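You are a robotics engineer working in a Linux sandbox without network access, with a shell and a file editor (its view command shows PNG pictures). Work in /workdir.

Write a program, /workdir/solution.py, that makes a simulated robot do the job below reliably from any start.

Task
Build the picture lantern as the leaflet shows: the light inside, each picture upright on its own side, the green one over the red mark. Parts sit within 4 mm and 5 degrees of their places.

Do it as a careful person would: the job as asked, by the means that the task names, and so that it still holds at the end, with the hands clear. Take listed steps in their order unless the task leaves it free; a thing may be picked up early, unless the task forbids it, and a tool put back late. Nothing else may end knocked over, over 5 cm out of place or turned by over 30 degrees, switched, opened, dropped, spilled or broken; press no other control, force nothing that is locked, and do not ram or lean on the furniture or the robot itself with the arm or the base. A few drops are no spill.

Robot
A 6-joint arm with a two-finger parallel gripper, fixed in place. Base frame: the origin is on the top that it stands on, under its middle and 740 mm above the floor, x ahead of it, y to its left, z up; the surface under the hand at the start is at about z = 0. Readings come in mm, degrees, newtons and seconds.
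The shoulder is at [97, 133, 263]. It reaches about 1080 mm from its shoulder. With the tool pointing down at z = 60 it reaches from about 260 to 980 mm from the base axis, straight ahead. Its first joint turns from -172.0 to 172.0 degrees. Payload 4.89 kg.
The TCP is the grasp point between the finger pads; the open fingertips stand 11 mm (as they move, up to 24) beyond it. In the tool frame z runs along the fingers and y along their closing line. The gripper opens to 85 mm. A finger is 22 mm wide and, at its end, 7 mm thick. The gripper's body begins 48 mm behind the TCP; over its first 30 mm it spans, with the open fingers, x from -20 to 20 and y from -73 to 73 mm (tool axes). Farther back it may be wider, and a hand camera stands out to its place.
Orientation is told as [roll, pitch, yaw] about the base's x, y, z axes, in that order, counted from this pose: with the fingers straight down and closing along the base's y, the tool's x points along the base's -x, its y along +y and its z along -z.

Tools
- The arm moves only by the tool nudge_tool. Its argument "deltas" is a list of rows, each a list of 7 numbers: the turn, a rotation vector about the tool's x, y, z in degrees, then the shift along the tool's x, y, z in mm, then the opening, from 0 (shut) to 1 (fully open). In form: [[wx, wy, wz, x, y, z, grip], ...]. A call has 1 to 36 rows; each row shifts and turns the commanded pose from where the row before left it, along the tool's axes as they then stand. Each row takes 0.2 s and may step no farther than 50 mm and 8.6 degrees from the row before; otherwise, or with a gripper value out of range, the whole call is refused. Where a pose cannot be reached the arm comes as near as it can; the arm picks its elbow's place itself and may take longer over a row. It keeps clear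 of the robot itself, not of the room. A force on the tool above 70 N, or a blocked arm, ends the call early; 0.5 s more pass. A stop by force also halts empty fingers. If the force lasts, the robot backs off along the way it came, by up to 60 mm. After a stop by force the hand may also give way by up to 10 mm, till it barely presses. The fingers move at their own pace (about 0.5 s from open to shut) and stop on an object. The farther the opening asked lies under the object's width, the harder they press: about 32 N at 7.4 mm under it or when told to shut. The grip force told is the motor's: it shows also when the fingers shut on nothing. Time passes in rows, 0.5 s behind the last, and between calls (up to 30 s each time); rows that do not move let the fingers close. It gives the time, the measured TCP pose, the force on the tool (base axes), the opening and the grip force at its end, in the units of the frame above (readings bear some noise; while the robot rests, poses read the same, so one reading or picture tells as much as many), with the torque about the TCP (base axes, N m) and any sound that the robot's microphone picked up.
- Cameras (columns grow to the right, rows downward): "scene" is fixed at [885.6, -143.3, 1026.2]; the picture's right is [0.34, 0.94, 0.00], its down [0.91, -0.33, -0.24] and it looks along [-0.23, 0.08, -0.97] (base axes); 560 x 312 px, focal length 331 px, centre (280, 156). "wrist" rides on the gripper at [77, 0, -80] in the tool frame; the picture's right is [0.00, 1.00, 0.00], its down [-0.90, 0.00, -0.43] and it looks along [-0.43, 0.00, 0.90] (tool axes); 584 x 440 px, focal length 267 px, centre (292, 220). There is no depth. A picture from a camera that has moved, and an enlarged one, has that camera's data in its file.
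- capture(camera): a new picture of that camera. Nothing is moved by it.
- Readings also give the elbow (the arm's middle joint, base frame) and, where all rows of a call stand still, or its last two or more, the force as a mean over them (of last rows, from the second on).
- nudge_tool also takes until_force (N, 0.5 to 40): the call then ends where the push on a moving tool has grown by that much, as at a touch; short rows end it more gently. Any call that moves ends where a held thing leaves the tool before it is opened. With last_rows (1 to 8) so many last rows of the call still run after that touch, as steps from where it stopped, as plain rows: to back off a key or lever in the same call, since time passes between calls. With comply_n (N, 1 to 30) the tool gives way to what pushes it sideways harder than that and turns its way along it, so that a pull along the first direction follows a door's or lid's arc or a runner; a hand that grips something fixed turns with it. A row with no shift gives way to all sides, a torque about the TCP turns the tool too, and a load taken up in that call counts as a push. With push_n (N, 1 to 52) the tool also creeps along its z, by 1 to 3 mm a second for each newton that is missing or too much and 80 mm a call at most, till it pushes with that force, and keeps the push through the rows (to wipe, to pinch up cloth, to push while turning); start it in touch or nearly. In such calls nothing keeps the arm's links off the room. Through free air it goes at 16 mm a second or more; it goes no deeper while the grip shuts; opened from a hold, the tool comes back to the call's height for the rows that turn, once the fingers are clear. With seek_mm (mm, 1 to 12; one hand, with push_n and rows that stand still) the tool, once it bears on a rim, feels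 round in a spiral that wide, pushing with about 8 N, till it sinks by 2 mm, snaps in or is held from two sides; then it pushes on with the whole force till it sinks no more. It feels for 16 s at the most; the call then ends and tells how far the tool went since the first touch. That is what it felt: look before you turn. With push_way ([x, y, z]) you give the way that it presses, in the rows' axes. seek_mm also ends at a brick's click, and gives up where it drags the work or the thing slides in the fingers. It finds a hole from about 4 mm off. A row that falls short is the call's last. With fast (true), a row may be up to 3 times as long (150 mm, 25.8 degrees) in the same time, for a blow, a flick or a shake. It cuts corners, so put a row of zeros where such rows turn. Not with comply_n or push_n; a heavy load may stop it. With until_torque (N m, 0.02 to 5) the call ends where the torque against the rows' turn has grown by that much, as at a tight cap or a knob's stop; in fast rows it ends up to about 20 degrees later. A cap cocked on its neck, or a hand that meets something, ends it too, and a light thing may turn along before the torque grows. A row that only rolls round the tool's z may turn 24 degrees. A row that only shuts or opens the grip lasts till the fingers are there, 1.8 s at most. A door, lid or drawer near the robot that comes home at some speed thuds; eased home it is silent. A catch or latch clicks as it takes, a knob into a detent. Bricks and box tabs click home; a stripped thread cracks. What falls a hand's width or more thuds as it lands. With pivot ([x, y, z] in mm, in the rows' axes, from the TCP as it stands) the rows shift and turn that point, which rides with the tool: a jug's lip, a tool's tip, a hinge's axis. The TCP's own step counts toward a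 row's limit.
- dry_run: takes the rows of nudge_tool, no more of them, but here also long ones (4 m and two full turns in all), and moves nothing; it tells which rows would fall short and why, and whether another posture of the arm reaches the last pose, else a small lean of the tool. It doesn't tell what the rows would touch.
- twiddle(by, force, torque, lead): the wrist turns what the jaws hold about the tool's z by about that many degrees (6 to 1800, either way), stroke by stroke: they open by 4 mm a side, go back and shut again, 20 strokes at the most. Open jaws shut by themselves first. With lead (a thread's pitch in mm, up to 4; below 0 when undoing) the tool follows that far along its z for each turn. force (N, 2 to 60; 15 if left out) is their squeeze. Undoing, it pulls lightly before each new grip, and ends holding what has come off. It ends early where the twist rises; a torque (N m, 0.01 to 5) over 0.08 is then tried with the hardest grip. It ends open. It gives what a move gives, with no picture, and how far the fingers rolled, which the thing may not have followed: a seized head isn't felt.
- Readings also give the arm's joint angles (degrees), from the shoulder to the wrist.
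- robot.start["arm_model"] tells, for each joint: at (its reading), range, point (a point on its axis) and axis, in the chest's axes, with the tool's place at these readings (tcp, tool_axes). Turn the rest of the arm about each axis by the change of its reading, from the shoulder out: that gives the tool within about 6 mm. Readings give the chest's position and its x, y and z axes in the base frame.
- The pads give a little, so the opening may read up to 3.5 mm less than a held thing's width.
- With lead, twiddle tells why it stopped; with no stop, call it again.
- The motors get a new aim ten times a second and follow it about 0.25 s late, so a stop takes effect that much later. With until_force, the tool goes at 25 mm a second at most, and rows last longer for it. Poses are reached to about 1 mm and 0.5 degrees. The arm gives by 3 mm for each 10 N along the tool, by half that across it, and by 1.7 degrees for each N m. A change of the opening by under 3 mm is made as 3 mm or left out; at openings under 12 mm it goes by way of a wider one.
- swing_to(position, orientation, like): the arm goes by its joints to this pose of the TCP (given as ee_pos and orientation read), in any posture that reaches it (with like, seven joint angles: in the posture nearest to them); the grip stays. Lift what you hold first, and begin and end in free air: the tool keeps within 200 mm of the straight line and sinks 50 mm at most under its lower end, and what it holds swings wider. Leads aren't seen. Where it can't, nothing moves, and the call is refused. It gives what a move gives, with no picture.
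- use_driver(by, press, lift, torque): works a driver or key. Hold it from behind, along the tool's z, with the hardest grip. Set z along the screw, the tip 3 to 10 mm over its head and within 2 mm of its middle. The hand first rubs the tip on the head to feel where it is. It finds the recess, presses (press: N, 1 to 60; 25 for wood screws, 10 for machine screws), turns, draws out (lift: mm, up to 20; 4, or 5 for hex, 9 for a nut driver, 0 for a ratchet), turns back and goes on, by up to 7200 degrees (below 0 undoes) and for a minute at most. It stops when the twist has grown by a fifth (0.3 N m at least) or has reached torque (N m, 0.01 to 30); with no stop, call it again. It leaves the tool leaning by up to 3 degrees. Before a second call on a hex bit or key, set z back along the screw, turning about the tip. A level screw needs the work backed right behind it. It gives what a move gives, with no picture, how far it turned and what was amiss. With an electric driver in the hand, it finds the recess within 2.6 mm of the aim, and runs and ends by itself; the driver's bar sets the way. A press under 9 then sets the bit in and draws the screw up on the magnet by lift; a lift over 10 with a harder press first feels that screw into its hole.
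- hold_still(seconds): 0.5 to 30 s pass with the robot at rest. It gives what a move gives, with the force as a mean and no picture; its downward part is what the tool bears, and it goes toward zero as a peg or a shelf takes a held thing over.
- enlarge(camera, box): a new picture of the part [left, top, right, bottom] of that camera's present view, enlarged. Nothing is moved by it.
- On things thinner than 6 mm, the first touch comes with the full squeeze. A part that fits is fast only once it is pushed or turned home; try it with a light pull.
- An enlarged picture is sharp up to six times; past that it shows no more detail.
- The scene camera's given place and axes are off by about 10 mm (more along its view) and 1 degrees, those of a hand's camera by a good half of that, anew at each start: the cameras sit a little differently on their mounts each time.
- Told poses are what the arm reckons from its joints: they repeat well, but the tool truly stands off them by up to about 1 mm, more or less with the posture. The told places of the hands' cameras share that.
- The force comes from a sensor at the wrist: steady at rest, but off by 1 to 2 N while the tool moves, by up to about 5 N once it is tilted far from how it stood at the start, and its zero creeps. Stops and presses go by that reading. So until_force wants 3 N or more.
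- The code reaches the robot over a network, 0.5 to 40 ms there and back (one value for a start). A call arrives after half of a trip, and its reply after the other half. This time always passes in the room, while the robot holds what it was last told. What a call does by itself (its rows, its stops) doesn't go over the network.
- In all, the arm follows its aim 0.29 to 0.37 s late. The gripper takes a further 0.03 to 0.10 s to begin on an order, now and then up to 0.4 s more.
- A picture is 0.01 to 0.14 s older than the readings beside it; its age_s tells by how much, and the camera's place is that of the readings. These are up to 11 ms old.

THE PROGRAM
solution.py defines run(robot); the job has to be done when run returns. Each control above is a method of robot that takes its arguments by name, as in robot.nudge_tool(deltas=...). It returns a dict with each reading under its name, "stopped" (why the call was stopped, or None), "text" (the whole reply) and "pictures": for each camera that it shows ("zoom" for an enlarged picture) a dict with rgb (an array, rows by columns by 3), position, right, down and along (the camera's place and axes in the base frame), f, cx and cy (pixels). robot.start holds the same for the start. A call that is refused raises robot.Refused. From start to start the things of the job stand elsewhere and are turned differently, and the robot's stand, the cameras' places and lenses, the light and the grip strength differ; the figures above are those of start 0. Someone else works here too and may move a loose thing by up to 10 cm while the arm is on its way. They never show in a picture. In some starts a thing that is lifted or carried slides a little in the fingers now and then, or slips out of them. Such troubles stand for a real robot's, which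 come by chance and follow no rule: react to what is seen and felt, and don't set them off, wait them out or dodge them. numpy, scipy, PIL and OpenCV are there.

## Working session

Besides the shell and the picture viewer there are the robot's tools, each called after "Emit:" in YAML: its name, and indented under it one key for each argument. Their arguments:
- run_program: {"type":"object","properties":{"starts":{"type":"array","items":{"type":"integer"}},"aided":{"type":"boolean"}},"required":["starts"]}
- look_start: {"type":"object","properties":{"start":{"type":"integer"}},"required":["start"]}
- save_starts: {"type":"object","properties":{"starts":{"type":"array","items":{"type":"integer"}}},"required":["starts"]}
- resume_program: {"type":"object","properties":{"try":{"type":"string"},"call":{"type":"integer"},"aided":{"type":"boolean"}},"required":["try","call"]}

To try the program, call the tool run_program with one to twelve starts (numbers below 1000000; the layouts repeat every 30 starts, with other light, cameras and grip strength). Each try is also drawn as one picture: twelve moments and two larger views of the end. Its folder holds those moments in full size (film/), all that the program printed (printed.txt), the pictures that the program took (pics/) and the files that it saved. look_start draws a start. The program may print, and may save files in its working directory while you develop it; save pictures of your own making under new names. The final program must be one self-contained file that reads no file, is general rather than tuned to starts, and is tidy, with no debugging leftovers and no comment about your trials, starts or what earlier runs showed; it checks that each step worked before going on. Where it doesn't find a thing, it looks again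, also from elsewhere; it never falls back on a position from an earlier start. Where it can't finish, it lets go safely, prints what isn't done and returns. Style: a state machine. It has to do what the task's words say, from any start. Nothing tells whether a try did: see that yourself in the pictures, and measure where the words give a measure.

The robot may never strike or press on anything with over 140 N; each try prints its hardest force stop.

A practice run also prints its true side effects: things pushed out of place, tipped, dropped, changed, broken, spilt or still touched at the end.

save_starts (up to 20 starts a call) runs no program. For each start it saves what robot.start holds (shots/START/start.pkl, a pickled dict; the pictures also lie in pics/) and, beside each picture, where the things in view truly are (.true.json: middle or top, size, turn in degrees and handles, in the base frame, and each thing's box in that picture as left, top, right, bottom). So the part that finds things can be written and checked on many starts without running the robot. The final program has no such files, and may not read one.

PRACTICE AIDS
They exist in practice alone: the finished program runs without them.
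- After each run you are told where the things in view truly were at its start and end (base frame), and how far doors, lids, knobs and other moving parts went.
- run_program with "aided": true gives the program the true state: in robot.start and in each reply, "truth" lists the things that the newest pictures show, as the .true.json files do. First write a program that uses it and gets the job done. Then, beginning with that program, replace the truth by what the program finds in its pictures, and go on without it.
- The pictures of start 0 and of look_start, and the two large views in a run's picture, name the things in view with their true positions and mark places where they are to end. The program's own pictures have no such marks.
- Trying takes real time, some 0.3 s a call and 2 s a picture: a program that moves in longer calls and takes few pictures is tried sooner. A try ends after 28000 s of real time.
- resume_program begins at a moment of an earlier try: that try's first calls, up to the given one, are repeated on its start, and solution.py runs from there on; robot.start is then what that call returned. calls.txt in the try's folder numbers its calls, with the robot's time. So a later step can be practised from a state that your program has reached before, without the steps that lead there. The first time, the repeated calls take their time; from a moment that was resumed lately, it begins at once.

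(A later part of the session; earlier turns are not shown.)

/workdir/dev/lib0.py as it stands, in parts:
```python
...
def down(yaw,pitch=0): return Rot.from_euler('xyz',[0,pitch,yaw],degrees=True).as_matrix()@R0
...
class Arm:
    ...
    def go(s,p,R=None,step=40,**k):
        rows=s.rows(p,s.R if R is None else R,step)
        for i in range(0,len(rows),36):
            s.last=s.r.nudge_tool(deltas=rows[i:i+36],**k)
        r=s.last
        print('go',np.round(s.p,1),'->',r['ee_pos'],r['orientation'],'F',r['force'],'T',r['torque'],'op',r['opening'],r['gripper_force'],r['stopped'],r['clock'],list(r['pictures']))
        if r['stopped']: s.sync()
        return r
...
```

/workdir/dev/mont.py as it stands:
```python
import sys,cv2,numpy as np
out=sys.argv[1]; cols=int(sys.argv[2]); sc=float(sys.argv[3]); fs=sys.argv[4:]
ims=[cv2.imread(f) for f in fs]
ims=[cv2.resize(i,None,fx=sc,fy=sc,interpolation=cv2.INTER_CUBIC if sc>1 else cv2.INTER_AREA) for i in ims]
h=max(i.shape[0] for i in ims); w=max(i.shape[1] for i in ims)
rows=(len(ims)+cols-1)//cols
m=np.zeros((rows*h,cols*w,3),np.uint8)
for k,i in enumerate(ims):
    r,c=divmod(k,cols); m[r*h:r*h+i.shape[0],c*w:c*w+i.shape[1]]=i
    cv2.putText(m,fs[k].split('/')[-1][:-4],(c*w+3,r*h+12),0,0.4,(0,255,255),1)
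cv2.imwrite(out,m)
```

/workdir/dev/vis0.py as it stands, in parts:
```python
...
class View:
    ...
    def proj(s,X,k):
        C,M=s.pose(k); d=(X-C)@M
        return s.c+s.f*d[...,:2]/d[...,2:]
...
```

View /workdir/runs/007_start0/film.png

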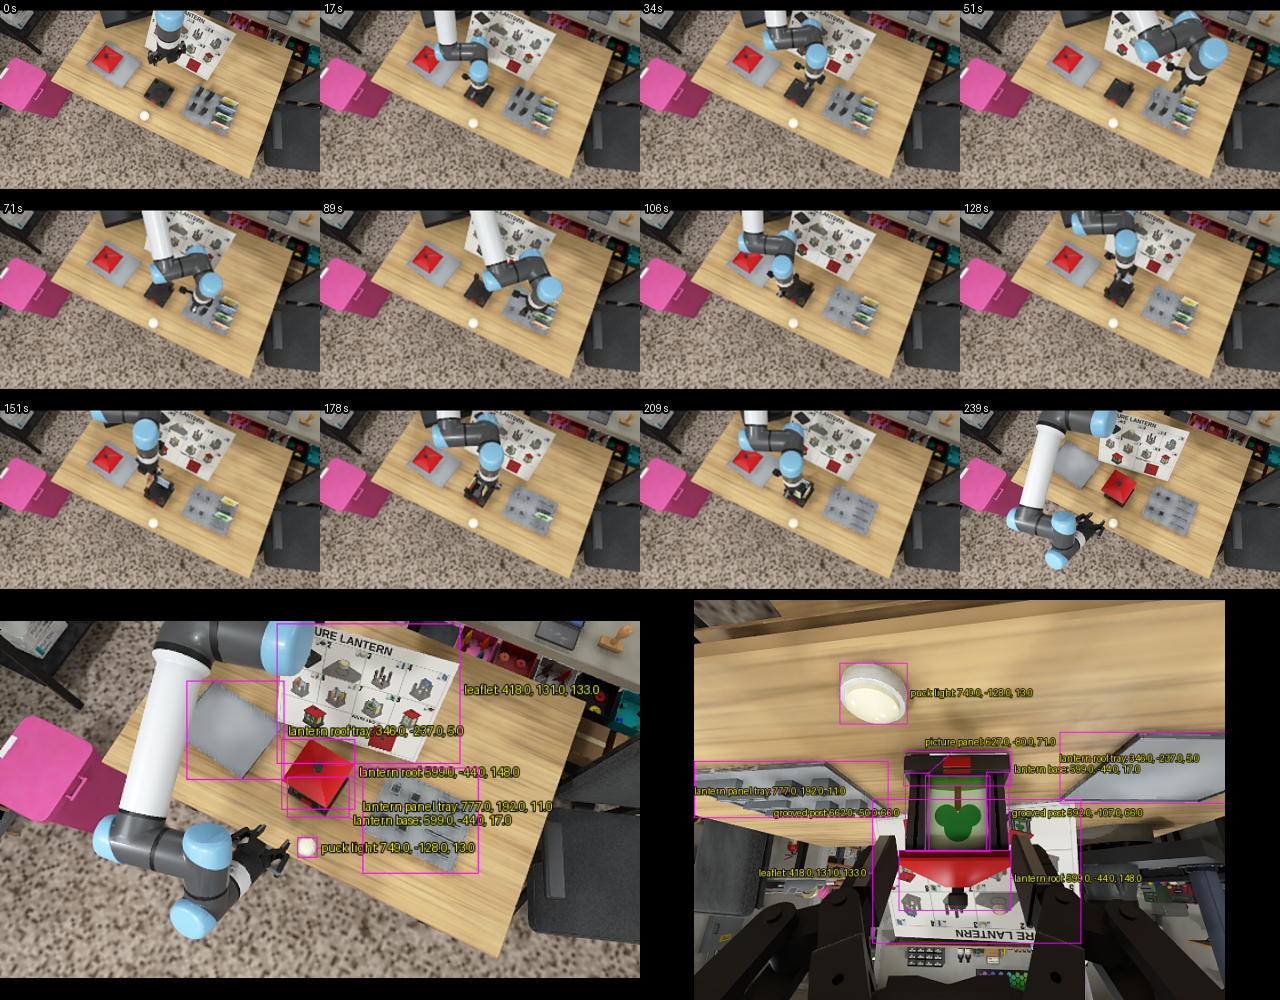

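```bash
cd /workdir; cat > dev/lay.py <<'E'
import json,pickle,numpy as np,glob
U=lambda a:np.array([np.cos(np.radians(a)),np.sin(np.radians(a))])
for i in range(30):
    s=pickle.load(open(f'shots/{i}/start.pkl','rb'))
    t=json.load(open(f'shots/{i}/pics/000_scene.true.json'))['things']+json.load(open(f'shots/{i}/pics/000_wrist.true.json'))['things']
    g=lambda n:next((x for x in t if x['name']==n),None)
    L=g('leaflet'); A=np.array(s['arm_model']['point'][0][:2])
    def j1(n):
        p=np.array(g(n)['centre'][:2])-A; return np.degrees(np.arctan2(p[1],p[0])-np.arcsin(126.5/np.linalg.norm(p))),np.linalg.norm(p)
    o=f"{i:2d} A{A} ch{s['chest position']} z{g('lantern base')['foot_top_z']} roof j1 {j1('lantern roof')[0]:.0f} r{j1('lantern roof')[1]:.0f} puck j1 {j1('puck light')[0]:.0f} base j1 {j1('lantern base')[0]:.0f}"
    if L:
        c=np.array(L['centre'][:2])-210*U(L['yaw'])-38*U(L['yaw']-90)-A
        o+=f" corner r {np.linalg.norm(c):.0f} ang {np.degrees(np.arctan2(c[1],c[0])):.0f}  shoulder ang {j1('lantern roof')[0]+90:.0f}"
    print(o)
E
python3 dev/lay.py; ls runs/006_start0/film; python3 dev/mont.py dev/m.png 2 1.4 runs/006_start0/film/0[7-9]* runs/006_start0/film/11*
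```

```text
 0 A[60.  0.] ch[-0.0, 0.0, 263.0] z[0.0, 33.0] roof j1 -67 r361 puck j1 -25 base j1 -18 corner r 165 ang 26  shoulder ang 23
 1 A[60.  0.] ch[-0.1, -0.0, 263.1] z[0.0, 33.0] roof j1 -64 r363 puck j1 -25 base j1 -13 corner r 150 ang 5  shoulder ang 26
 2 A[60.  0.] ch[-0.1, -0.1, 263.0] z[0.0, 33.0] roof j1 -75 r362 puck j1 -55 base j1 -19 corner r 146 ang 14  shoulder ang 15
 3 A[60.  0.] ch[-0.1, -0.2, 262.9] z[0.0, 33.0] roof j1 -63 r396 puck j1 -30 base j1 -12 corner r 143 ang 28  shoulder ang 27
 4 A[60.  0.] ch[-0.1, -0.1, 262.9] z[0.0, 33.0] roof j1 -48 r403 puck j1 -23 base j1 -6 corner r 245 ang 32  shoulder ang 42
 5 A[60.  0.] ch[0.2, 0.0, 263.0] z[0.0, 33.0] roof j1 -58 r334 puck j1 -36 base j1 -8 corner r 225 ang 50  shoulder ang 32
 6 A[60.  0.] ch[-0.0, 0.0, 263.0] z[0.0, 33.0] roof j1 -65 r355 puck j1 -24 base j1 -13 corner r 175 ang 29  shoulder ang 25
 7 A[60.  0.] ch[-0.1, 0.1, 263.0] z[0.0, 33.0] roof j1 -47 r338 puck j1 -27 base j1 -4
 8 A[60.  0.] ch[-0.1, 0.0, 263.0] z[0.0, 33.0] roof j1 -99 r308 puck j1 -49 base j1 -51
 9 A[60.  0.] ch[-0.1, 0.2, 263.0] z[0.0, 33.0] roof j1 -62 r379 puck j1 -19 base j1 -15 corner r 199 ang 25  shoulder ang 28
10 A[60.  0.] ch[0.0, 0.1, 263.1] z[0.0, 33.0] roof j1 -48 r397 puck j1 -18 base j1 -6 corner r 227 ang 27  shoulder ang 42
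11 A[60.  0.] ch[0.1, -0.1, 262.9] z[0.0, 33.0] roof j1 -50 r341 puck j1 -10 base j1 -6 corner r 245 ang 31  shoulder ang 40
12 A[60.  0.] ch[-0.2, -0.1, 263.0] z[0.0, 33.0] roof j1 -55 r369 puck j1 -13 base j1 -9 corner r 121 ang 27  shoulder ang 35
13 A[60.  0.] ch[0.0, -0.1, 263.0] z[0.0, 33.0] roof j1 -66 r343 puck j1 -45 base j1 -14 corner r 172 ang 26  shoulder ang 24
14 A[60.  0.] ch[0.0, -0.0, 263.0] z[0.0, 33.0] roof j1 -52 r394 puck j1 -32 base j1 -11 corner r 233 ang 31  shoulder ang 38
15 A[60.  0.] ch[-0.1, 0.1, 263.1] z[0.0, 33.0] roof j1 -49 r425 puck j1 -32 base j1 -8 corner r 267 ang 33  shoulder ang 41
16 A[60.  0.] ch[0.0, 0.0, 263.0] z[0.0, 33.0] roof j1 -61 r368 puck j1 -22 base j1 -13 corner r 162 ang 19  shoulder ang 29
17 A[60.  0.] ch[0.0, -0.0, 263.0] z[0.0, 33.0] roof j1 -64 r332 puck j1 -26 base j1 -11 corner r 163 ang 49  shoulder ang 26
18 A[60.  0.] ch[0.0, -0.3, 263.0] z[0.0, 33.0] roof j1 -63 r333 puck j1 -29 base j1 -15 corner r 168 ang 50  shoulder ang 27
19 A[60.  0.] ch[0.1, 0.1, 262.9] z[0.0, 33.0] roof j1 -71 r283 puck j1 -36 base j1 -9 corner r 125 ang 54  shoulder ang 19
20 A[60.  0.] ch[-0.0, -0.1, 263.0] z[0.0, 33.0] roof j1 -69 r358 puck j1 -23 base j1 -22 corner r 122 ang 18  shoulder ang 21
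21 A[60.  0.] ch[-0.0, 0.2, 263.0] z[0.0, 33.0] roof j1 -67 r364 puck j1 -30 base j1 -13 corner r 139 ang 27  shoulder ang 23
22 A[60.  0.] ch[-0.0, 0.1, 263.0] z[0.0, 33.0] roof j1 -72 r395 puck j1 -52 base j1 -25 corner r 144 ang 38  shoulder ang 18
23 A[60.  0.] ch[0.1, 0.0, 262.9] z[0.0, 33.0] roof j1 -31 r329 puck j1 3 base j1 5 corner r 258 ang 76  shoulder ang 59
24 A[60.  0.] ch[-0.2, -0.1, 263.1] z[0.0, 33.0] roof j1 -71 r330 puck j1 -23 base j1 -16 corner r 137 ang 53  shoulder ang 19
25 A[60.  0.] ch[-0.1, 0.1, 263.0] z[0.0, 33.0] roof j1 -64 r335 puck j1 -28 base j1 -8 corner r 171 ang 34  shoulder ang 26
26 A[60.  0.] ch[0.1, -0.0, 263.3] z[0.0, 33.0] roof j1 -50 r309 puck j1 -17 base j1 3 corner r 250 ang 57  shoulder ang 40
27 A[60.  0.] ch[0.0, 0.0, 262.8] z[0.0, 33.0] roof j1 -45 r371 puck j1 -27 base j1 -12 corner r 160 ang 26  shoulder ang 45
28 A[60.  0.] ch[0.2, 0.0, 262.9] z[0.0, 33.0] roof j1 -61 r375 puck j1 -23 base j1 -18 corner r 168 ang 17  shoulder ang 29
29 A[60.  0.] ch[-0.1, 0.1, 263.0] z[0.0, 33.0] roof j1 -70 r337 puck j1 -28 base j1 -5 corner r 137 ang 60  shoulder ang 20
00_0s.png
01_7s.png
02_12s.png
03_12s.png
04_17s.png
05_24s.png
06_30s.png
07_36s.png
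08_42s.png
09_42s.png
10_47s.png
11_52s.png
```

View /workdir/dev/m.png

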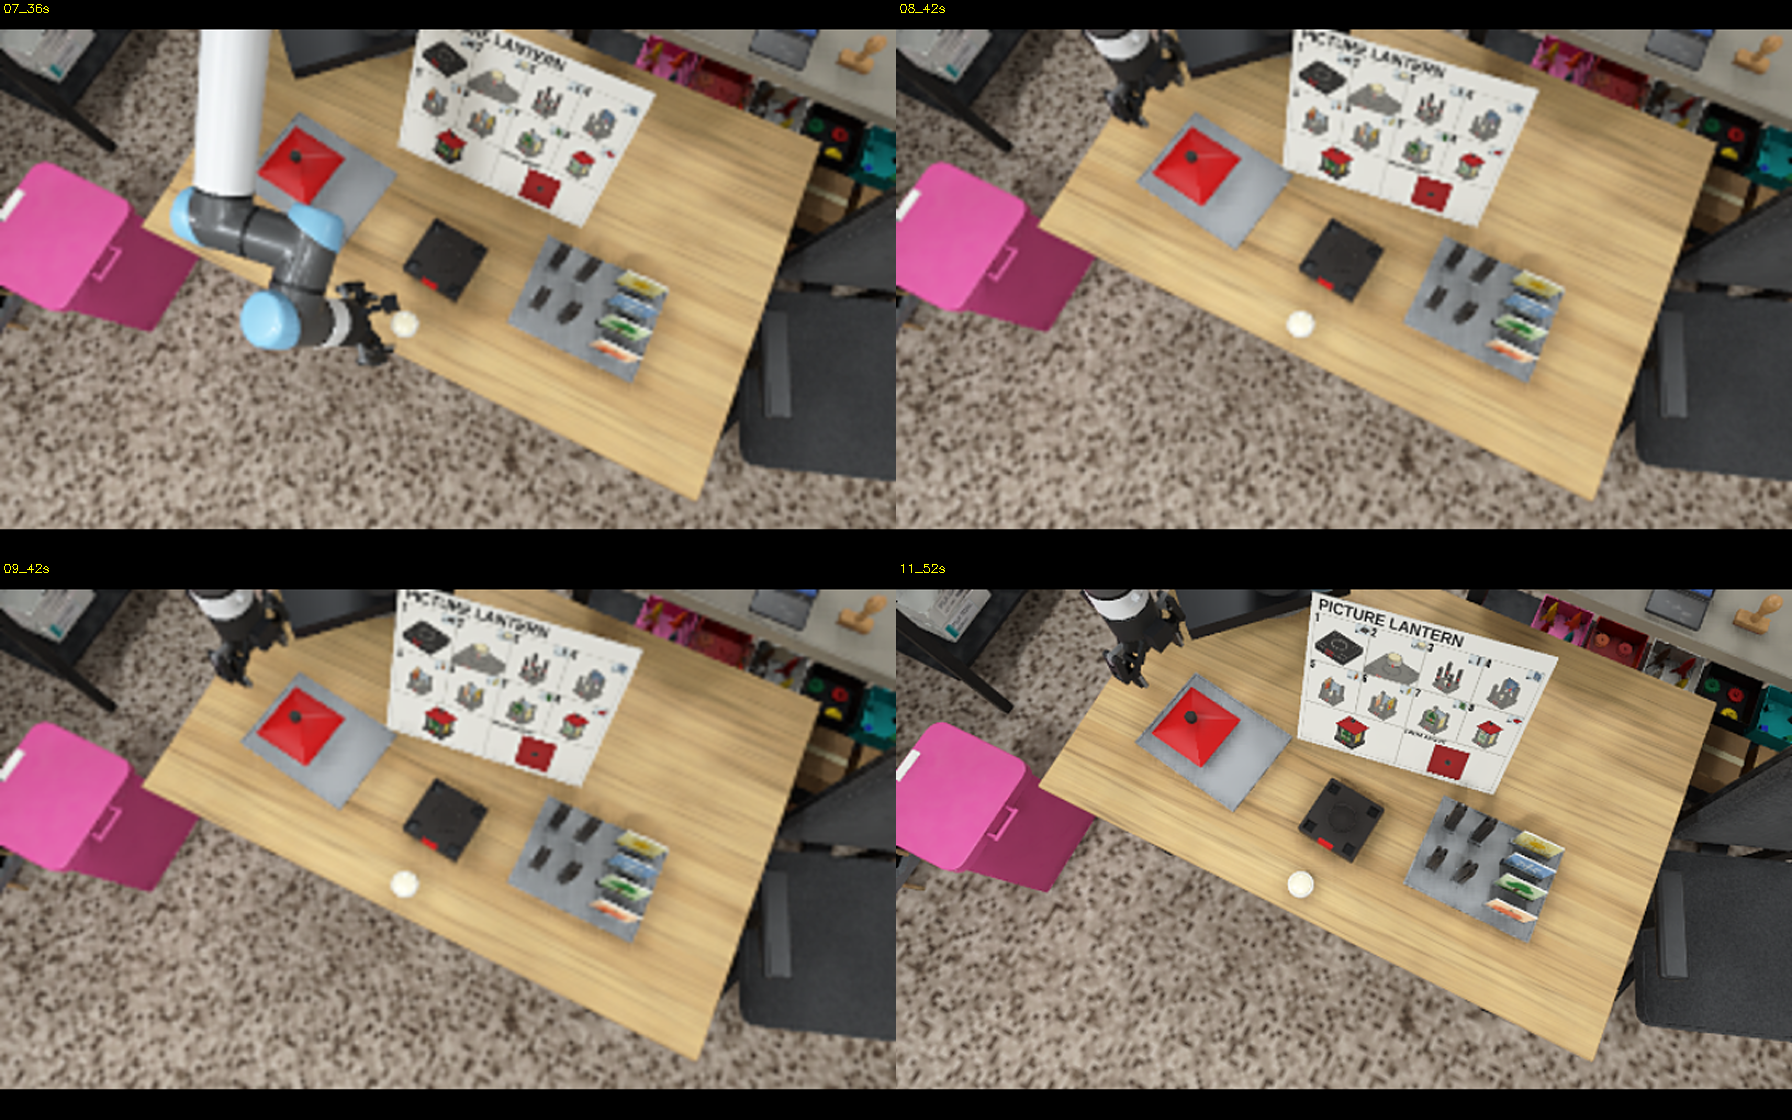

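```bash
cd /workdir; cat dev/lib0.py > solution.py; cat >> solution.py <<'E'
def run(robot):
    tr=robot.start['truth']
    T=lambda n:[t for t in tr if t['name']==n]
    a=Arm(robot); log=[]
    a.go([a.p[0],a.p[1],400])
    A=np.array([60,0,0])
    for j in list(range(10,-75,-7)):
        P=A+U(j)*420+U(j+90)*126.5+[0,0,400]
        a.go(P,down(j+60))
        r=robot.capture(camera='scene')
        L=[(t['centre'],t['yaw'],t['tilt']) for t in r['truth'] if t['name']=='leaflet']
        print('J',a.last['joint angles'][:2],L,a.last['stopped'])
    print('END')
E
sed -i "s/^        print('go'/        if 0: print('go'/" solution.py
```

```text
(no output)
```

Emit:
run_program:
  starts: [19,12,9,5]
  aided: true

```text
start 19: the program ran to its end; ended at 17 s after 27 calls; force stops 0; side effects: lantern leaflet is still touched; picture: runs/008_start19/film.png
truly, at the start (base frame, mm): lantern base middle [513.0, 60.0, 17.0], turned 32.0 degrees; puck light middle [363.0, -63.0, 17.0], turned -108.0 degrees; lantern roof middle [261.0, -199.0, 34.0], turned 123.0 degrees; grooved post middle [613.0, 241.0, 64.0], turned 42.0 degrees; picture panel middle [748.0, 332.0, 49.0], turned 42.0 degrees; grooved post middle [656.0, 280.0, 64.0], turned 42.0 degrees; picture panel middle [809.0, 263.0, 49.0], turned 42.0 degrees; grooved post middle [673.0, 174.0, 64.0], turned 42.0 degrees; picture panel middle [717.0, 366.0, 49.0], turned 42.0 degrees; grooved post middle [716.0, 213.0, 64.0], turned 42.0 degrees; picture panel middle [777.0, 299.0, 49.0], turned 42.0 degrees; lantern panel tray middle [713.0, 271.0, 11.0], turned 42.0 degrees; leaflet middle [295.0, 241.0, 133.0], turned 51.0 degrees
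truly, at the end (base frame, mm): lantern base middle [513.0, 60.0, 17.0], turned 32.0 degrees; puck light middle [364.0, -65.0, 17.0], turned -109.0 degrees; lantern roof middle [261.0, -200.0, 34.0], turned 122.0 degrees; grooved post middle [613.0, 241.0, 64.0], turned 42.0 degrees; picture panel middle [748.0, 332.0, 49.0], turned 42.0 degrees; grooved post middle [656.0, 280.0, 64.0], turned 42.0 degrees; picture panel middle [809.0, 263.0, 49.0], turned 42.0 degrees; grooved post middle [673.0, 174.0, 64.0], turned 42.0 degrees; picture panel middle [717.0, 366.0, 49.0], turned 42.0 degrees; grooved post middle [716.0, 213.0, 64.0], turned 42.0 degrees; picture panel middle [777.0, 299.0, 49.0], turned 42.0 degrees
J [8.8, -9.9] [([295.0, 241.0, 133.0], 51.0, 0)] None
J [1.8, -10.0] [([302.0, 237.0, 133.0], 53.0, 0)] None
J [-5.1, -9.7] [([308.0, 231.0, 133.0], 55.0, 0)] None
J [-12.1, -9.6] [([312.0, 223.0, 133.0], 57.0, 0)] None
J [-19.2, -9.7] [([318.0, 215.0, 133.0], 59.0, 0)] None
J [-26.2, -9.7] [([324.0, 211.0, 137.0], 59.0, 3)] None
J [-33.0, -9.6] [] None
J [-40.0, -9.6] [] None
J [-47.1, -9.6] [] None
J [-53.9, -9.6] [] None
J [-60.9, -9.7] [] None
J [-68.0, -9.6] [] None
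J [-75.1, -9.7] [] None
END

start 12: the program ran to its end; ended at 17 s after 27 calls; force stops 0; side effects: lantern leaflet is still touched; picture: runs/008_start12/film.png
truly, at the start (base frame, mm): lantern base middle [549.0, 47.0, 17.0], turned 72.0 degrees; puck light middle [737.0, -21.0, 13.0], turned 93.0 degrees; lantern roof middle [363.0, -211.0, 34.0], turned 54.0 degrees; grooved post middle [661.0, 210.0, 64.0], turned 43.0 degrees; picture panel middle [794.0, 303.0, 49.0], turned 43.0 degrees; grooved post middle [703.0, 249.0, 64.0], turned 43.0 degrees; picture panel middle [857.0, 235.0, 49.0], turned 43.0 degrees; grooved post middle [722.0, 144.0, 64.0], turned 43.0 degrees; picture panel middle [763.0, 336.0, 49.0], turned 43.0 degrees; grooved post middle [765.0, 183.0, 64.0], turned 43.0 degrees; picture panel middle [824.0, 270.0, 49.0], turned 43.0 degrees; leaflet middle [329.0, 195.0, 133.0], turned 51.0 degrees; lantern panel tray middle [761.0, 241.0, 11.0], turned 43.0 degrees
truly, at the end (base frame, mm): lantern base middle [549.0, 47.0, 17.0], turned 72.0 degrees; puck light middle [737.0, -21.0, 13.0], turned 93.0 degrees; lantern roof middle [364.0, -212.0, 34.0], turned 54.0 degrees; grooved post middle [661.0, 210.0, 64.0], turned 43.0 degrees; picture panel middle [794.0, 303.0, 49.0], turned 43.0 degrees; grooved post middle [703.0, 249.0, 64.0], turned 43.0 degrees; picture panel middle [857.0, 235.0, 49.0], turned 43.0 degrees; grooved post middle [722.0, 144.0, 64.0], turned 43.0 degrees; picture panel middle [763.0, 336.0, 49.0], turned 43.0 degrees; grooved post middle [765.0, 183.0, 64.0], turned 43.0 degrees; picture panel middle [824.0, 270.0, 49.0], turned 43.0 degrees
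J [8.9, -9.8] [([329.0, 195.0, 133.0], 51.0, 0)] None
J [1.8, -9.8] [([329.0, 195.0, 133.0], 51.0, 0)] None
J [-5.1, -9.8] [([329.0, 195.0, 133.0], 51.0, 0)] None
J [-12.2, -9.9] [([329.0, 195.0, 133.0], 51.0, 0)] None
J [-19.2, -9.8] [([330.0, 192.0, 133.0], 52.0, 0)] None
J [-26.1, -9.7] [([335.0, 184.0, 133.0], 54.0, 0)] None
J [-33.1, -9.8] [([340.0, 175.0, 133.0], 56.0, 0)] None
J [-40.2, -9.9] [] None
J [-47.0, -9.7] [] None
J [-54.3, -9.7] [] None
J [-61.0, -9.7] [] None
J [-68.1, -9.7] [] None
J [-75.1, -9.8] [] None
END

start 9: the program ran to its end; ended at 17 s after 27 calls; force stops 0; side effects: none; picture: runs/008_start9/film.png
truly, at the start (base frame, mm): lantern base middle [620.0, -24.0, 17.0], turned 58.0 degrees; puck light middle [455.0, 1.0, 13.0], turned 44.0 degrees; lantern roof middle [338.0, -258.0, 34.0], turned 39.0 degrees; grooved post middle [693.0, 177.0, 64.0], turned 42.0 degrees; picture panel middle [828.0, 268.0, 49.0], turned 42.0 degrees; grooved post middle [736.0, 216.0, 64.0], turned 42.0 degrees; picture panel middle [890.0, 200.0, 49.0], turned 42.0 degrees; grooved post middle [754.0, 110.0, 64.0], turned 42.0 degrees; picture panel middle [797.0, 302.0, 49.0], turned 42.0 degrees; grooved post middle [797.0, 149.0, 64.0], turned 42.0 degrees; picture panel middle [858.0, 235.0, 49.0], turned 42.0 degrees; label printer lid middle [172.0, 577.0, 279.0], turned to -0.0 degrees (shut 0.0, open 92.0); label printer middle [145.0, 601.0, 195.0], turned -135.0 degrees; leaflet middle [416.0, 204.0, 133.0], turned 45.0 degrees
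truly, at the end (base frame, mm): lantern base middle [620.0, -24.0, 17.0], turned 58.0 degrees; puck light middle [461.0, -4.0, 13.0], turned 42.0 degrees; lantern roof middle [338.0, -258.0, 34.0], turned 39.0 degrees; grooved post middle [693.0, 177.0, 64.0], turned 42.0 degrees; picture panel middle [828.0, 268.0, 49.0], turned 42.0 degrees; grooved post middle [736.0, 216.0, 64.0], turned 42.0 degrees; picture panel middle [890.0, 200.0, 49.0], turned 42.0 degrees; grooved post middle [754.0, 110.0, 64.0], turned 42.0 degrees; picture panel middle [797.0, 302.0, 49.0], turned 42.0 degrees; grooved post middle [797.0, 149.0, 64.0], turned 42.0 degrees; picture panel middle [858.0, 235.0, 49.0], turned 42.0 degrees; lantern roof tray middle [372.0, -229.0, 5.0], turned 39.0 degrees
truly, parts that move: label printer lid turns from 0 (shut) to 92 (open) degrees: -0 at the start, -0 to -0 on the way, -0 at the end
J [8.9, -9.9] [([416.0, 204.0, 133.0], 45.0, 0)] None
J [1.8, -10.0] [([416.0, 204.0, 133.0], 45.0, 0)] None
J [-5.2, -10.0] [([416.0, 204.0, 133.0], 45.0, 0)] None
J [-12.0, -9.8] [([416.0, 204.0, 133.0], 45.0, 0)] None
J [-19.2, -9.8] [([416.0, 204.0, 133.0], 45.0, 0)] None
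J [-26.2, -9.8] [([416.0, 204.0, 133.0], 45.0, 0)] None
J [-33.2, -9.8] [] None
J [-40.1, -9.8] [] None
J [-47.1, -9.8] [] None
J [-54.3, -9.8] [] None
J [-61.3, -9.9] [] None
J [-68.0, -9.8] [] None
J [-75.1, -9.7] [] None
END

start 5: the program ran to its end; ended at 17 s after 27 calls; force stops 0; side effects: none; picture: runs/008_start5/film.png
truly, at the start (base frame, mm): lantern base middle [604.0, 51.0, 17.0], turned 53.0 degrees; puck light middle [454.0, -134.0, 17.0], turned 64.0 degrees; lantern roof middle [330.0, -197.0, 34.0], turned 35.0 degrees; grooved post middle [679.0, 226.0, 64.0], turned 45.0 degrees; picture panel middle [809.0, 324.0, 49.0], turned 45.0 degrees; grooved post middle [720.0, 267.0, 64.0], turned 45.0 degrees; picture panel middle [874.0, 259.0, 49.0], turned 45.0 degrees; grooved post middle [742.0, 163.0, 64.0], turned 45.0 degrees; picture panel middle [776.0, 357.0, 49.0], turned 45.0 degrees; grooved post middle [783.0, 204.0, 64.0], turned 45.0 degrees; picture panel middle [840.0, 293.0, 49.0], turned 45.0 degrees; leaflet middle [399.0, 259.0, 133.0], turned 34.0 degrees; label printer lid middle [172.0, 648.0, 279.0], turned to -0.0 degrees (shut 0.0, open 92.0); label printer middle [145.0, 672.0, 195.0], turned -135.0 degrees
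truly, at the end (base frame, mm): lantern base middle [604.0, 51.0, 17.0], turned 53.0 degrees; puck light middle [454.0, -134.0, 17.0], turned 64.0 degrees; lantern roof middle [330.0, -197.0, 34.0], turned 35.0 degrees; grooved post middle [679.0, 226.0, 64.0], turned 45.0 degrees; picture panel middle [809.0, 324.0, 49.0], turned 45.0 degrees; grooved post middle [720.0, 267.0, 64.0], turned 45.0 degrees; picture panel middle [874.0, 259.0, 49.0], turned 45.0 degrees; grooved post middle [742.0, 163.0, 64.0], turned 45.0 degrees; picture panel middle [776.0, 357.0, 49.0], turned 45.0 degrees; grooved post middle [783.0, 204.0, 64.0], turned 45.0 degrees; picture panel middle [840.0, 293.0, 49.0], turned 45.0 degrees; lantern roof tray middle [366.0, -171.0, 5.0], turned 35.0 degrees
truly, parts that move: label printer lid turns from 0 (shut) to 92 (open) degrees: -0 at the start, -0 to -0 on the way, -0 at the end
J [9.0, -9.7] [([399.0, 259.0, 133.0], 34.0, 0)] None
J [2.0, -9.7] [([399.0, 259.0, 133.0], 34.0, 0)] None
J [-5.1, -9.7] [([399.0, 259.0, 133.0], 34.0, 0)] None
J [-12.1, -9.7] [([399.0, 259.0, 133.0], 34.0, 0)] None
J [-19.1, -9.7] [([399.0, 259.0, 133.0], 34.0, 0)] None
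J [-26.1, -9.8] [] None
J [-33.1, -9.8] [] None
J [-40.2, -9.8] [] None
J [-47.2, -9.9] [] None
J [-54.0, -9.6] [] None
J [-61.1, -9.7] [] None
J [-68.1, -9.7] [] None
J [-75.1, -9.8] [] None
END
```

```bash
cd /workdir; python3 dev/mont.py dev/m.png 2 1.2 runs/008_start19/film/00* runs/008_start19/film/11* runs/008_start12/film/00* runs/008_start12/film/11* runs/008_start9/film/00* runs/008_start9/film/11*
```

```text
(no output)
```

View /workdir/dev/m.png

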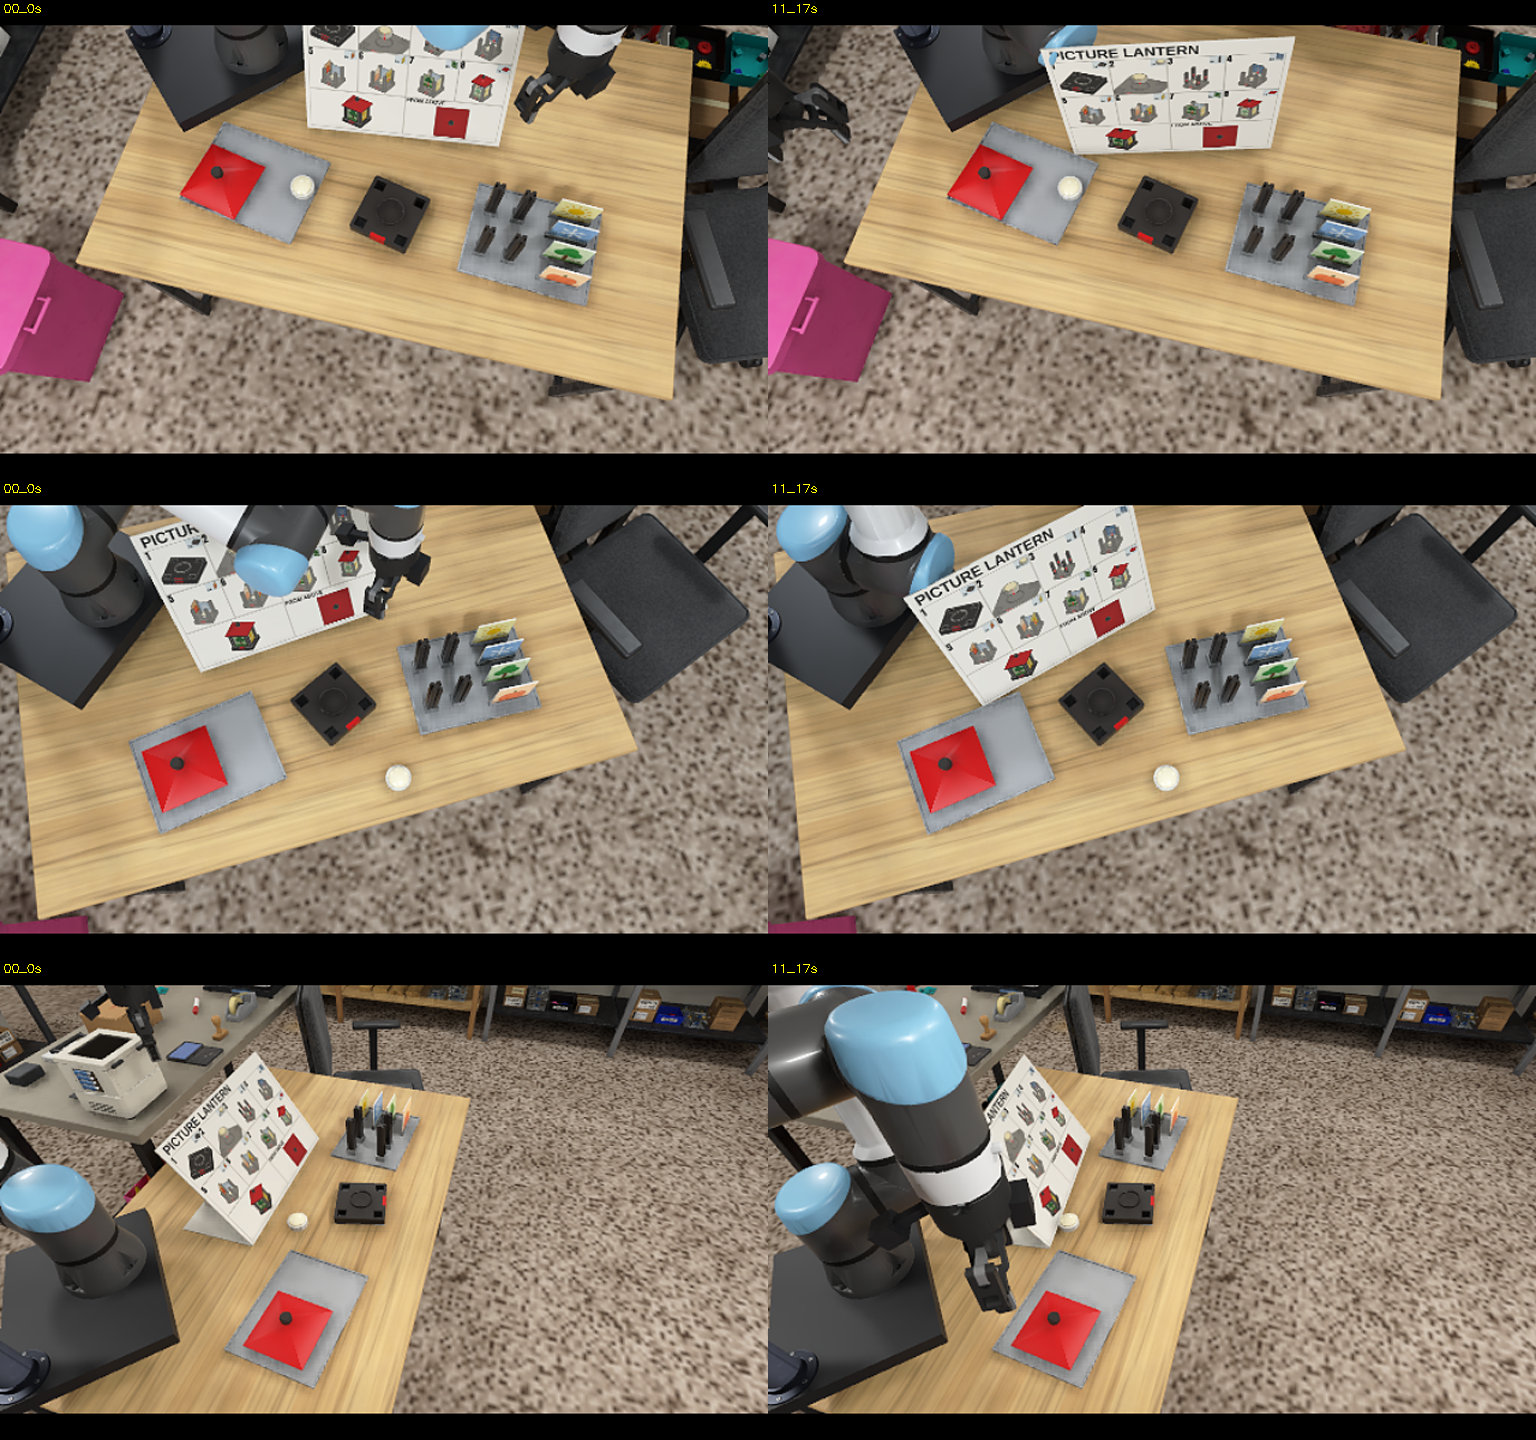

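```bash
cd /workdir; cat > dev/leaf0.py <<'E'
import sys,json; sys.path.insert(0,'dev')
from vis0 import *
def load(f):
    p=json.load(open(f+'.json')); p['rgb']=cv2.imread(f+'.png')[...,::-1].copy(); return p
k=np.load('dev/k0.npy')[:6]
V=[View(load('runs/005_start0/pics/'+n)) for n in ('004_wrist','000_wrist','013_wrist','009_zoom','010_zoom')]
U=lambda a:np.array([np.cos(np.radians(a)),np.sin(np.radians(a)),0])
# hand-read corners in 004_wrist: bottom(+u), bottom(-u), top(-u), top(+u)
px=np.array([[142,116],[436,114.5],[489.5,344],[91,346]])
def corners(x):
    c=np.array([394,178,0.]);u=U(40+x[4]);n=U(-50+x[4])
    return np.array([c+u*210+n*x[0]+[0,0,x[1]],c-u*210+n*x[0]+[0,0,x[1]],c-u*210+n*x[2]+[0,0,x[3]],c+u*210+n*x[2]+[0,0,x[3]]])+u*x[5]
r=least_squares(lambda x:(V[0].proj(corners(x),k)-px).ravel(),[96,0,-40,265,0,0]); print(r.x,r.fun)
X=corners(r.x); print(np.linalg.norm(X[2]-X[1]),np.degrees(np.arctan2(r.x[0]-r.x[2],r.x[3]-r.x[1])))
E
python3 dev/leaf0.py; python3 dev/mont.py dev/m.png 3 1.1 shots/8/pics/000_scene.png shots/7/pics/000_scene.png shots/2[4-9]/pics/000_scene.png shots/29/pics/000_wrist.png  shots/6/pics/000_wrist.png shots/9/pics/000_wrist.png shots/26/pics/000_wrist.png
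```

```text
[ 96.95959964   7.33014741 -54.90508268 264.25435358  -0.65027326
  -1.66613333] [ 0.20045512 -0.12227192  0.20435483  0.12045321 -0.15404306 -0.46733598
 -0.14463692  0.46653217]
298.45088281844124 30.586802110530115
```

View /workdir/dev/m.png

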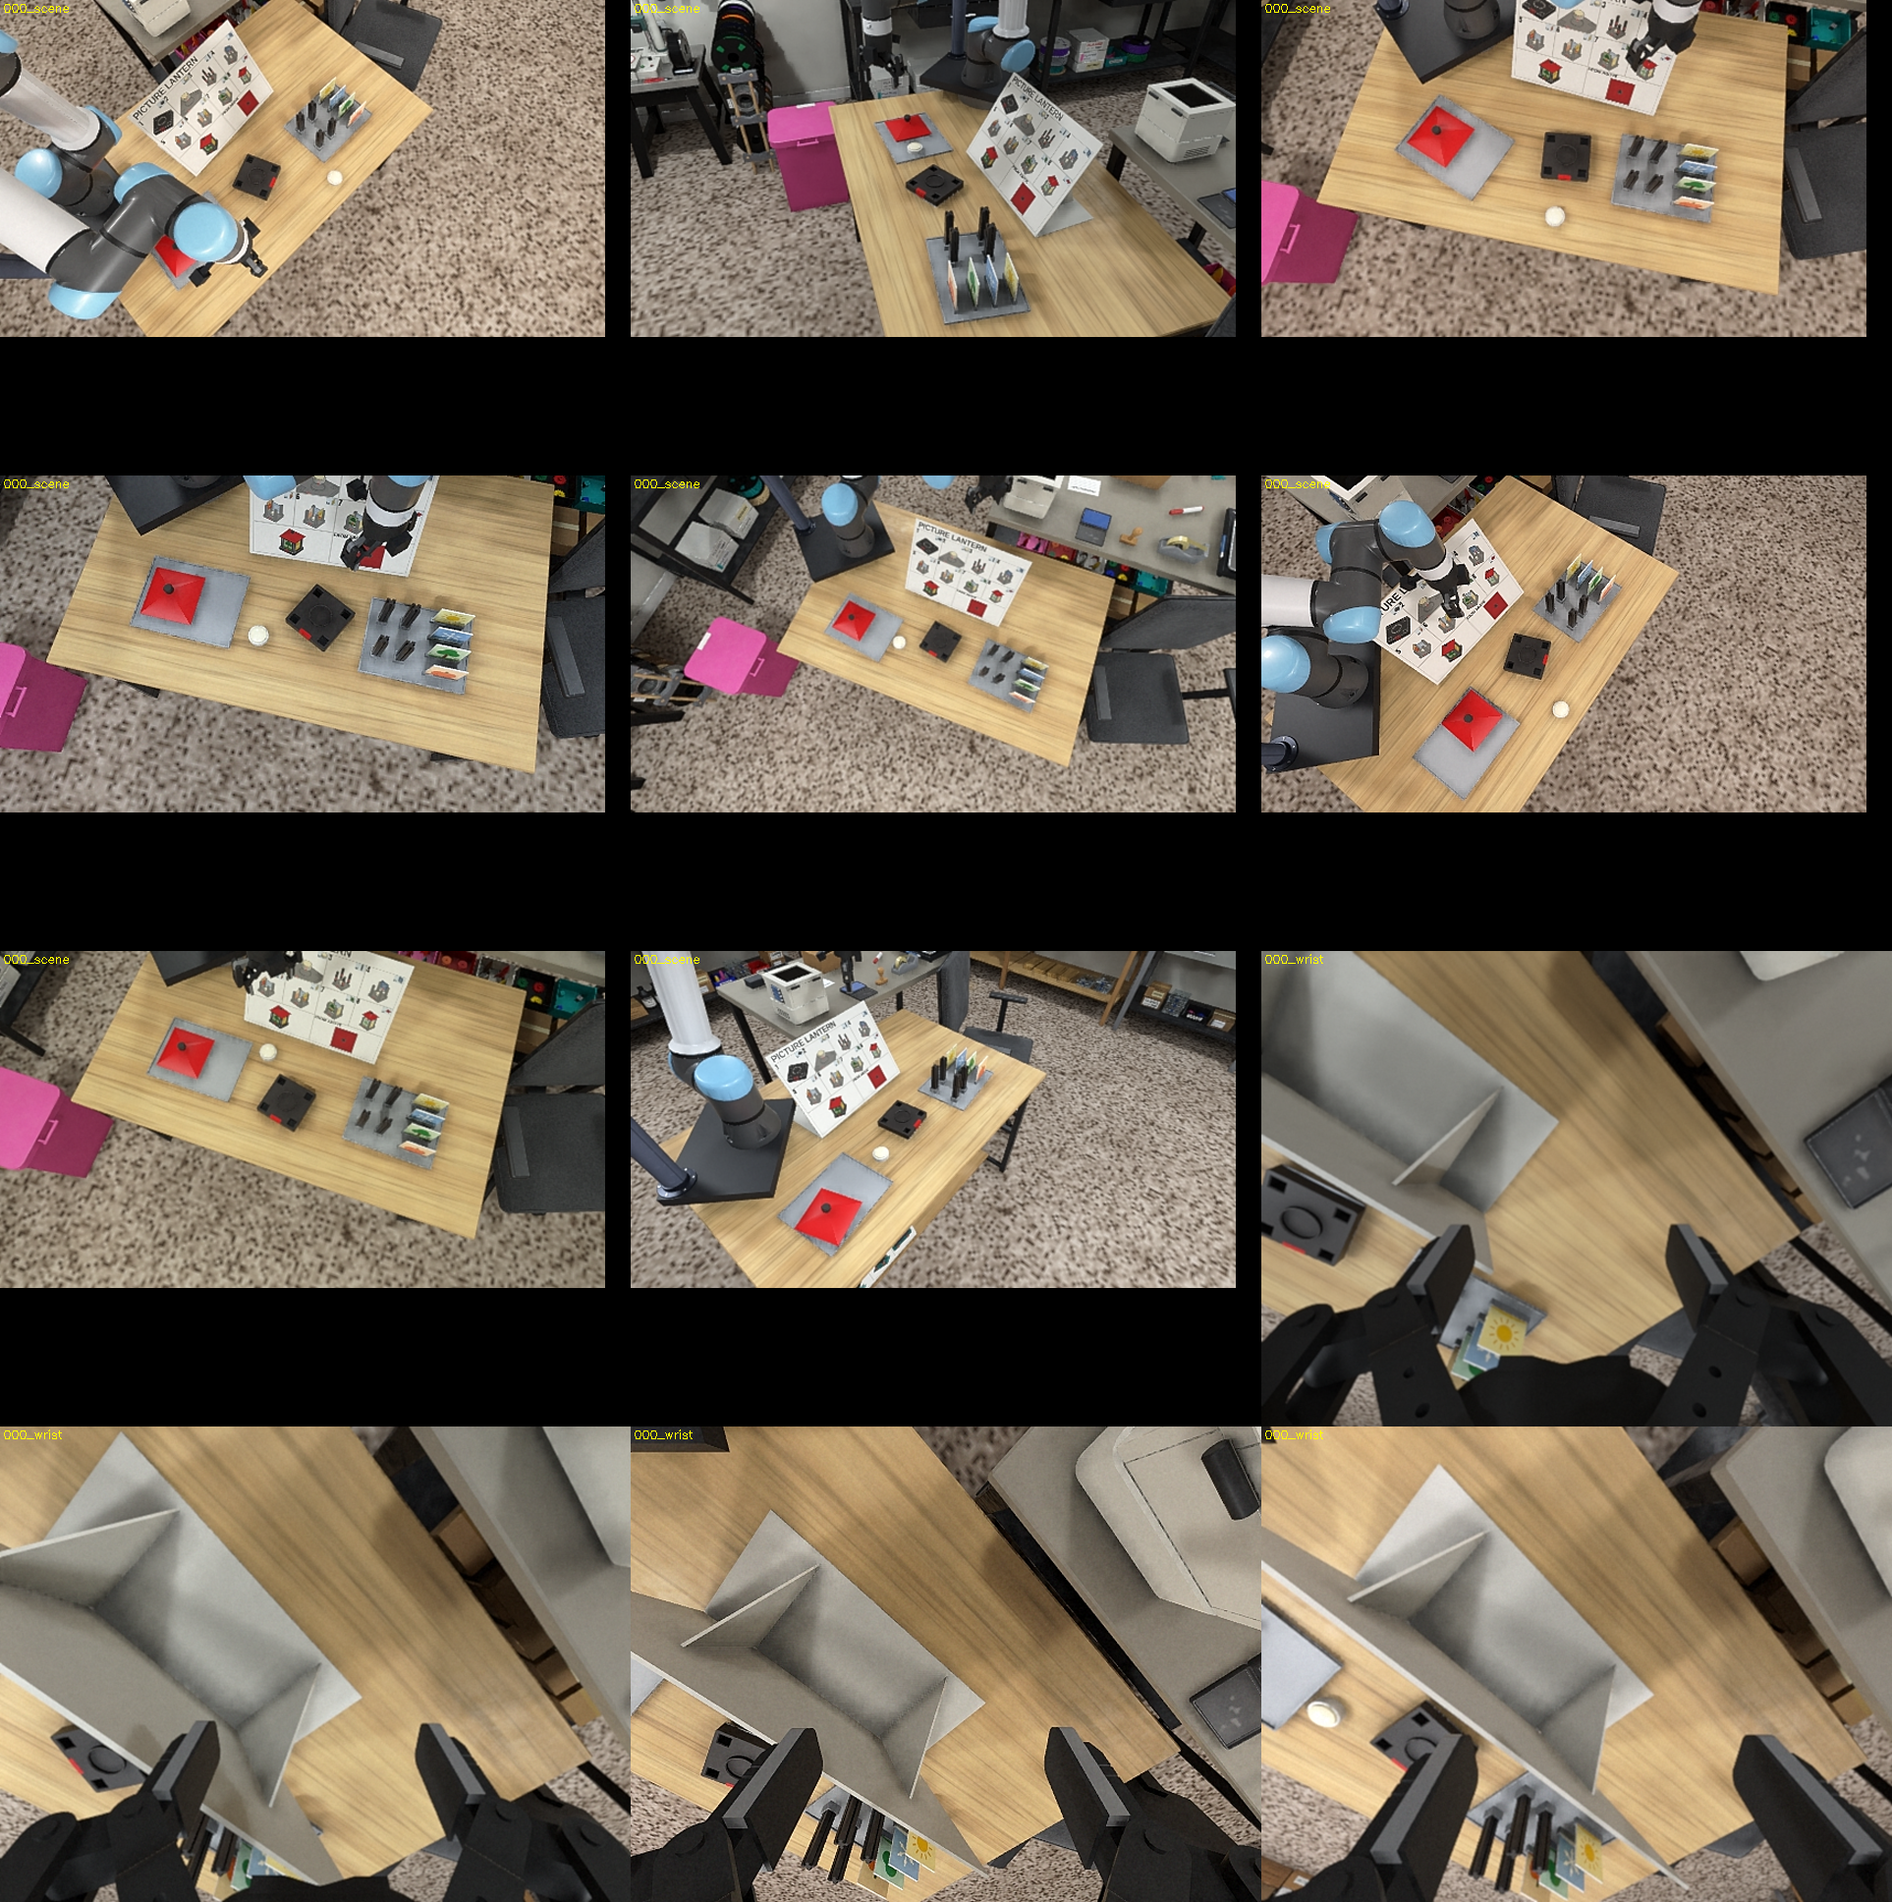

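```bash
cd /workdir; ls runs/007_start0/pics/*.png | tr '\n' ' ' | sed 's#runs/007_start0/pics/##g'; f=($(ls runs/007_start0/pics/*.png)); python3 dev/mont.py dev/m.png 3 1 ${f[5]} ${f[6]} ${f[16]} ${f[17]} ${f[18]} ${f[28]} ${f[29]} ${f[30]} ${f[31]}
```

```text
000_scene.png 000_wrist.png 007_wrist.png 014_wrist.png 020_zoom.png 036_wrist.png 037_zoom.png 043_wrist.png 059_wrist.png 060_zoom.png 066_wrist.png 083_wrist.png 084_zoom.png 090_wrist.png 107_wrist.png 108_zoom.png 114_wrist.png 130_wrist.png 131_zoom.png 138_wrist.png 152_wrist.png 153_zoom.png 159_wrist.png 175_wrist.png 176_zoom.png 182_wrist.png 197_wrist.png 198_zoom.png 204_wrist.png 206_wrist.png 211_wrist.png 217_wrist.png 220_wrist.png 223_wrist.png 225_wrist.png 
```

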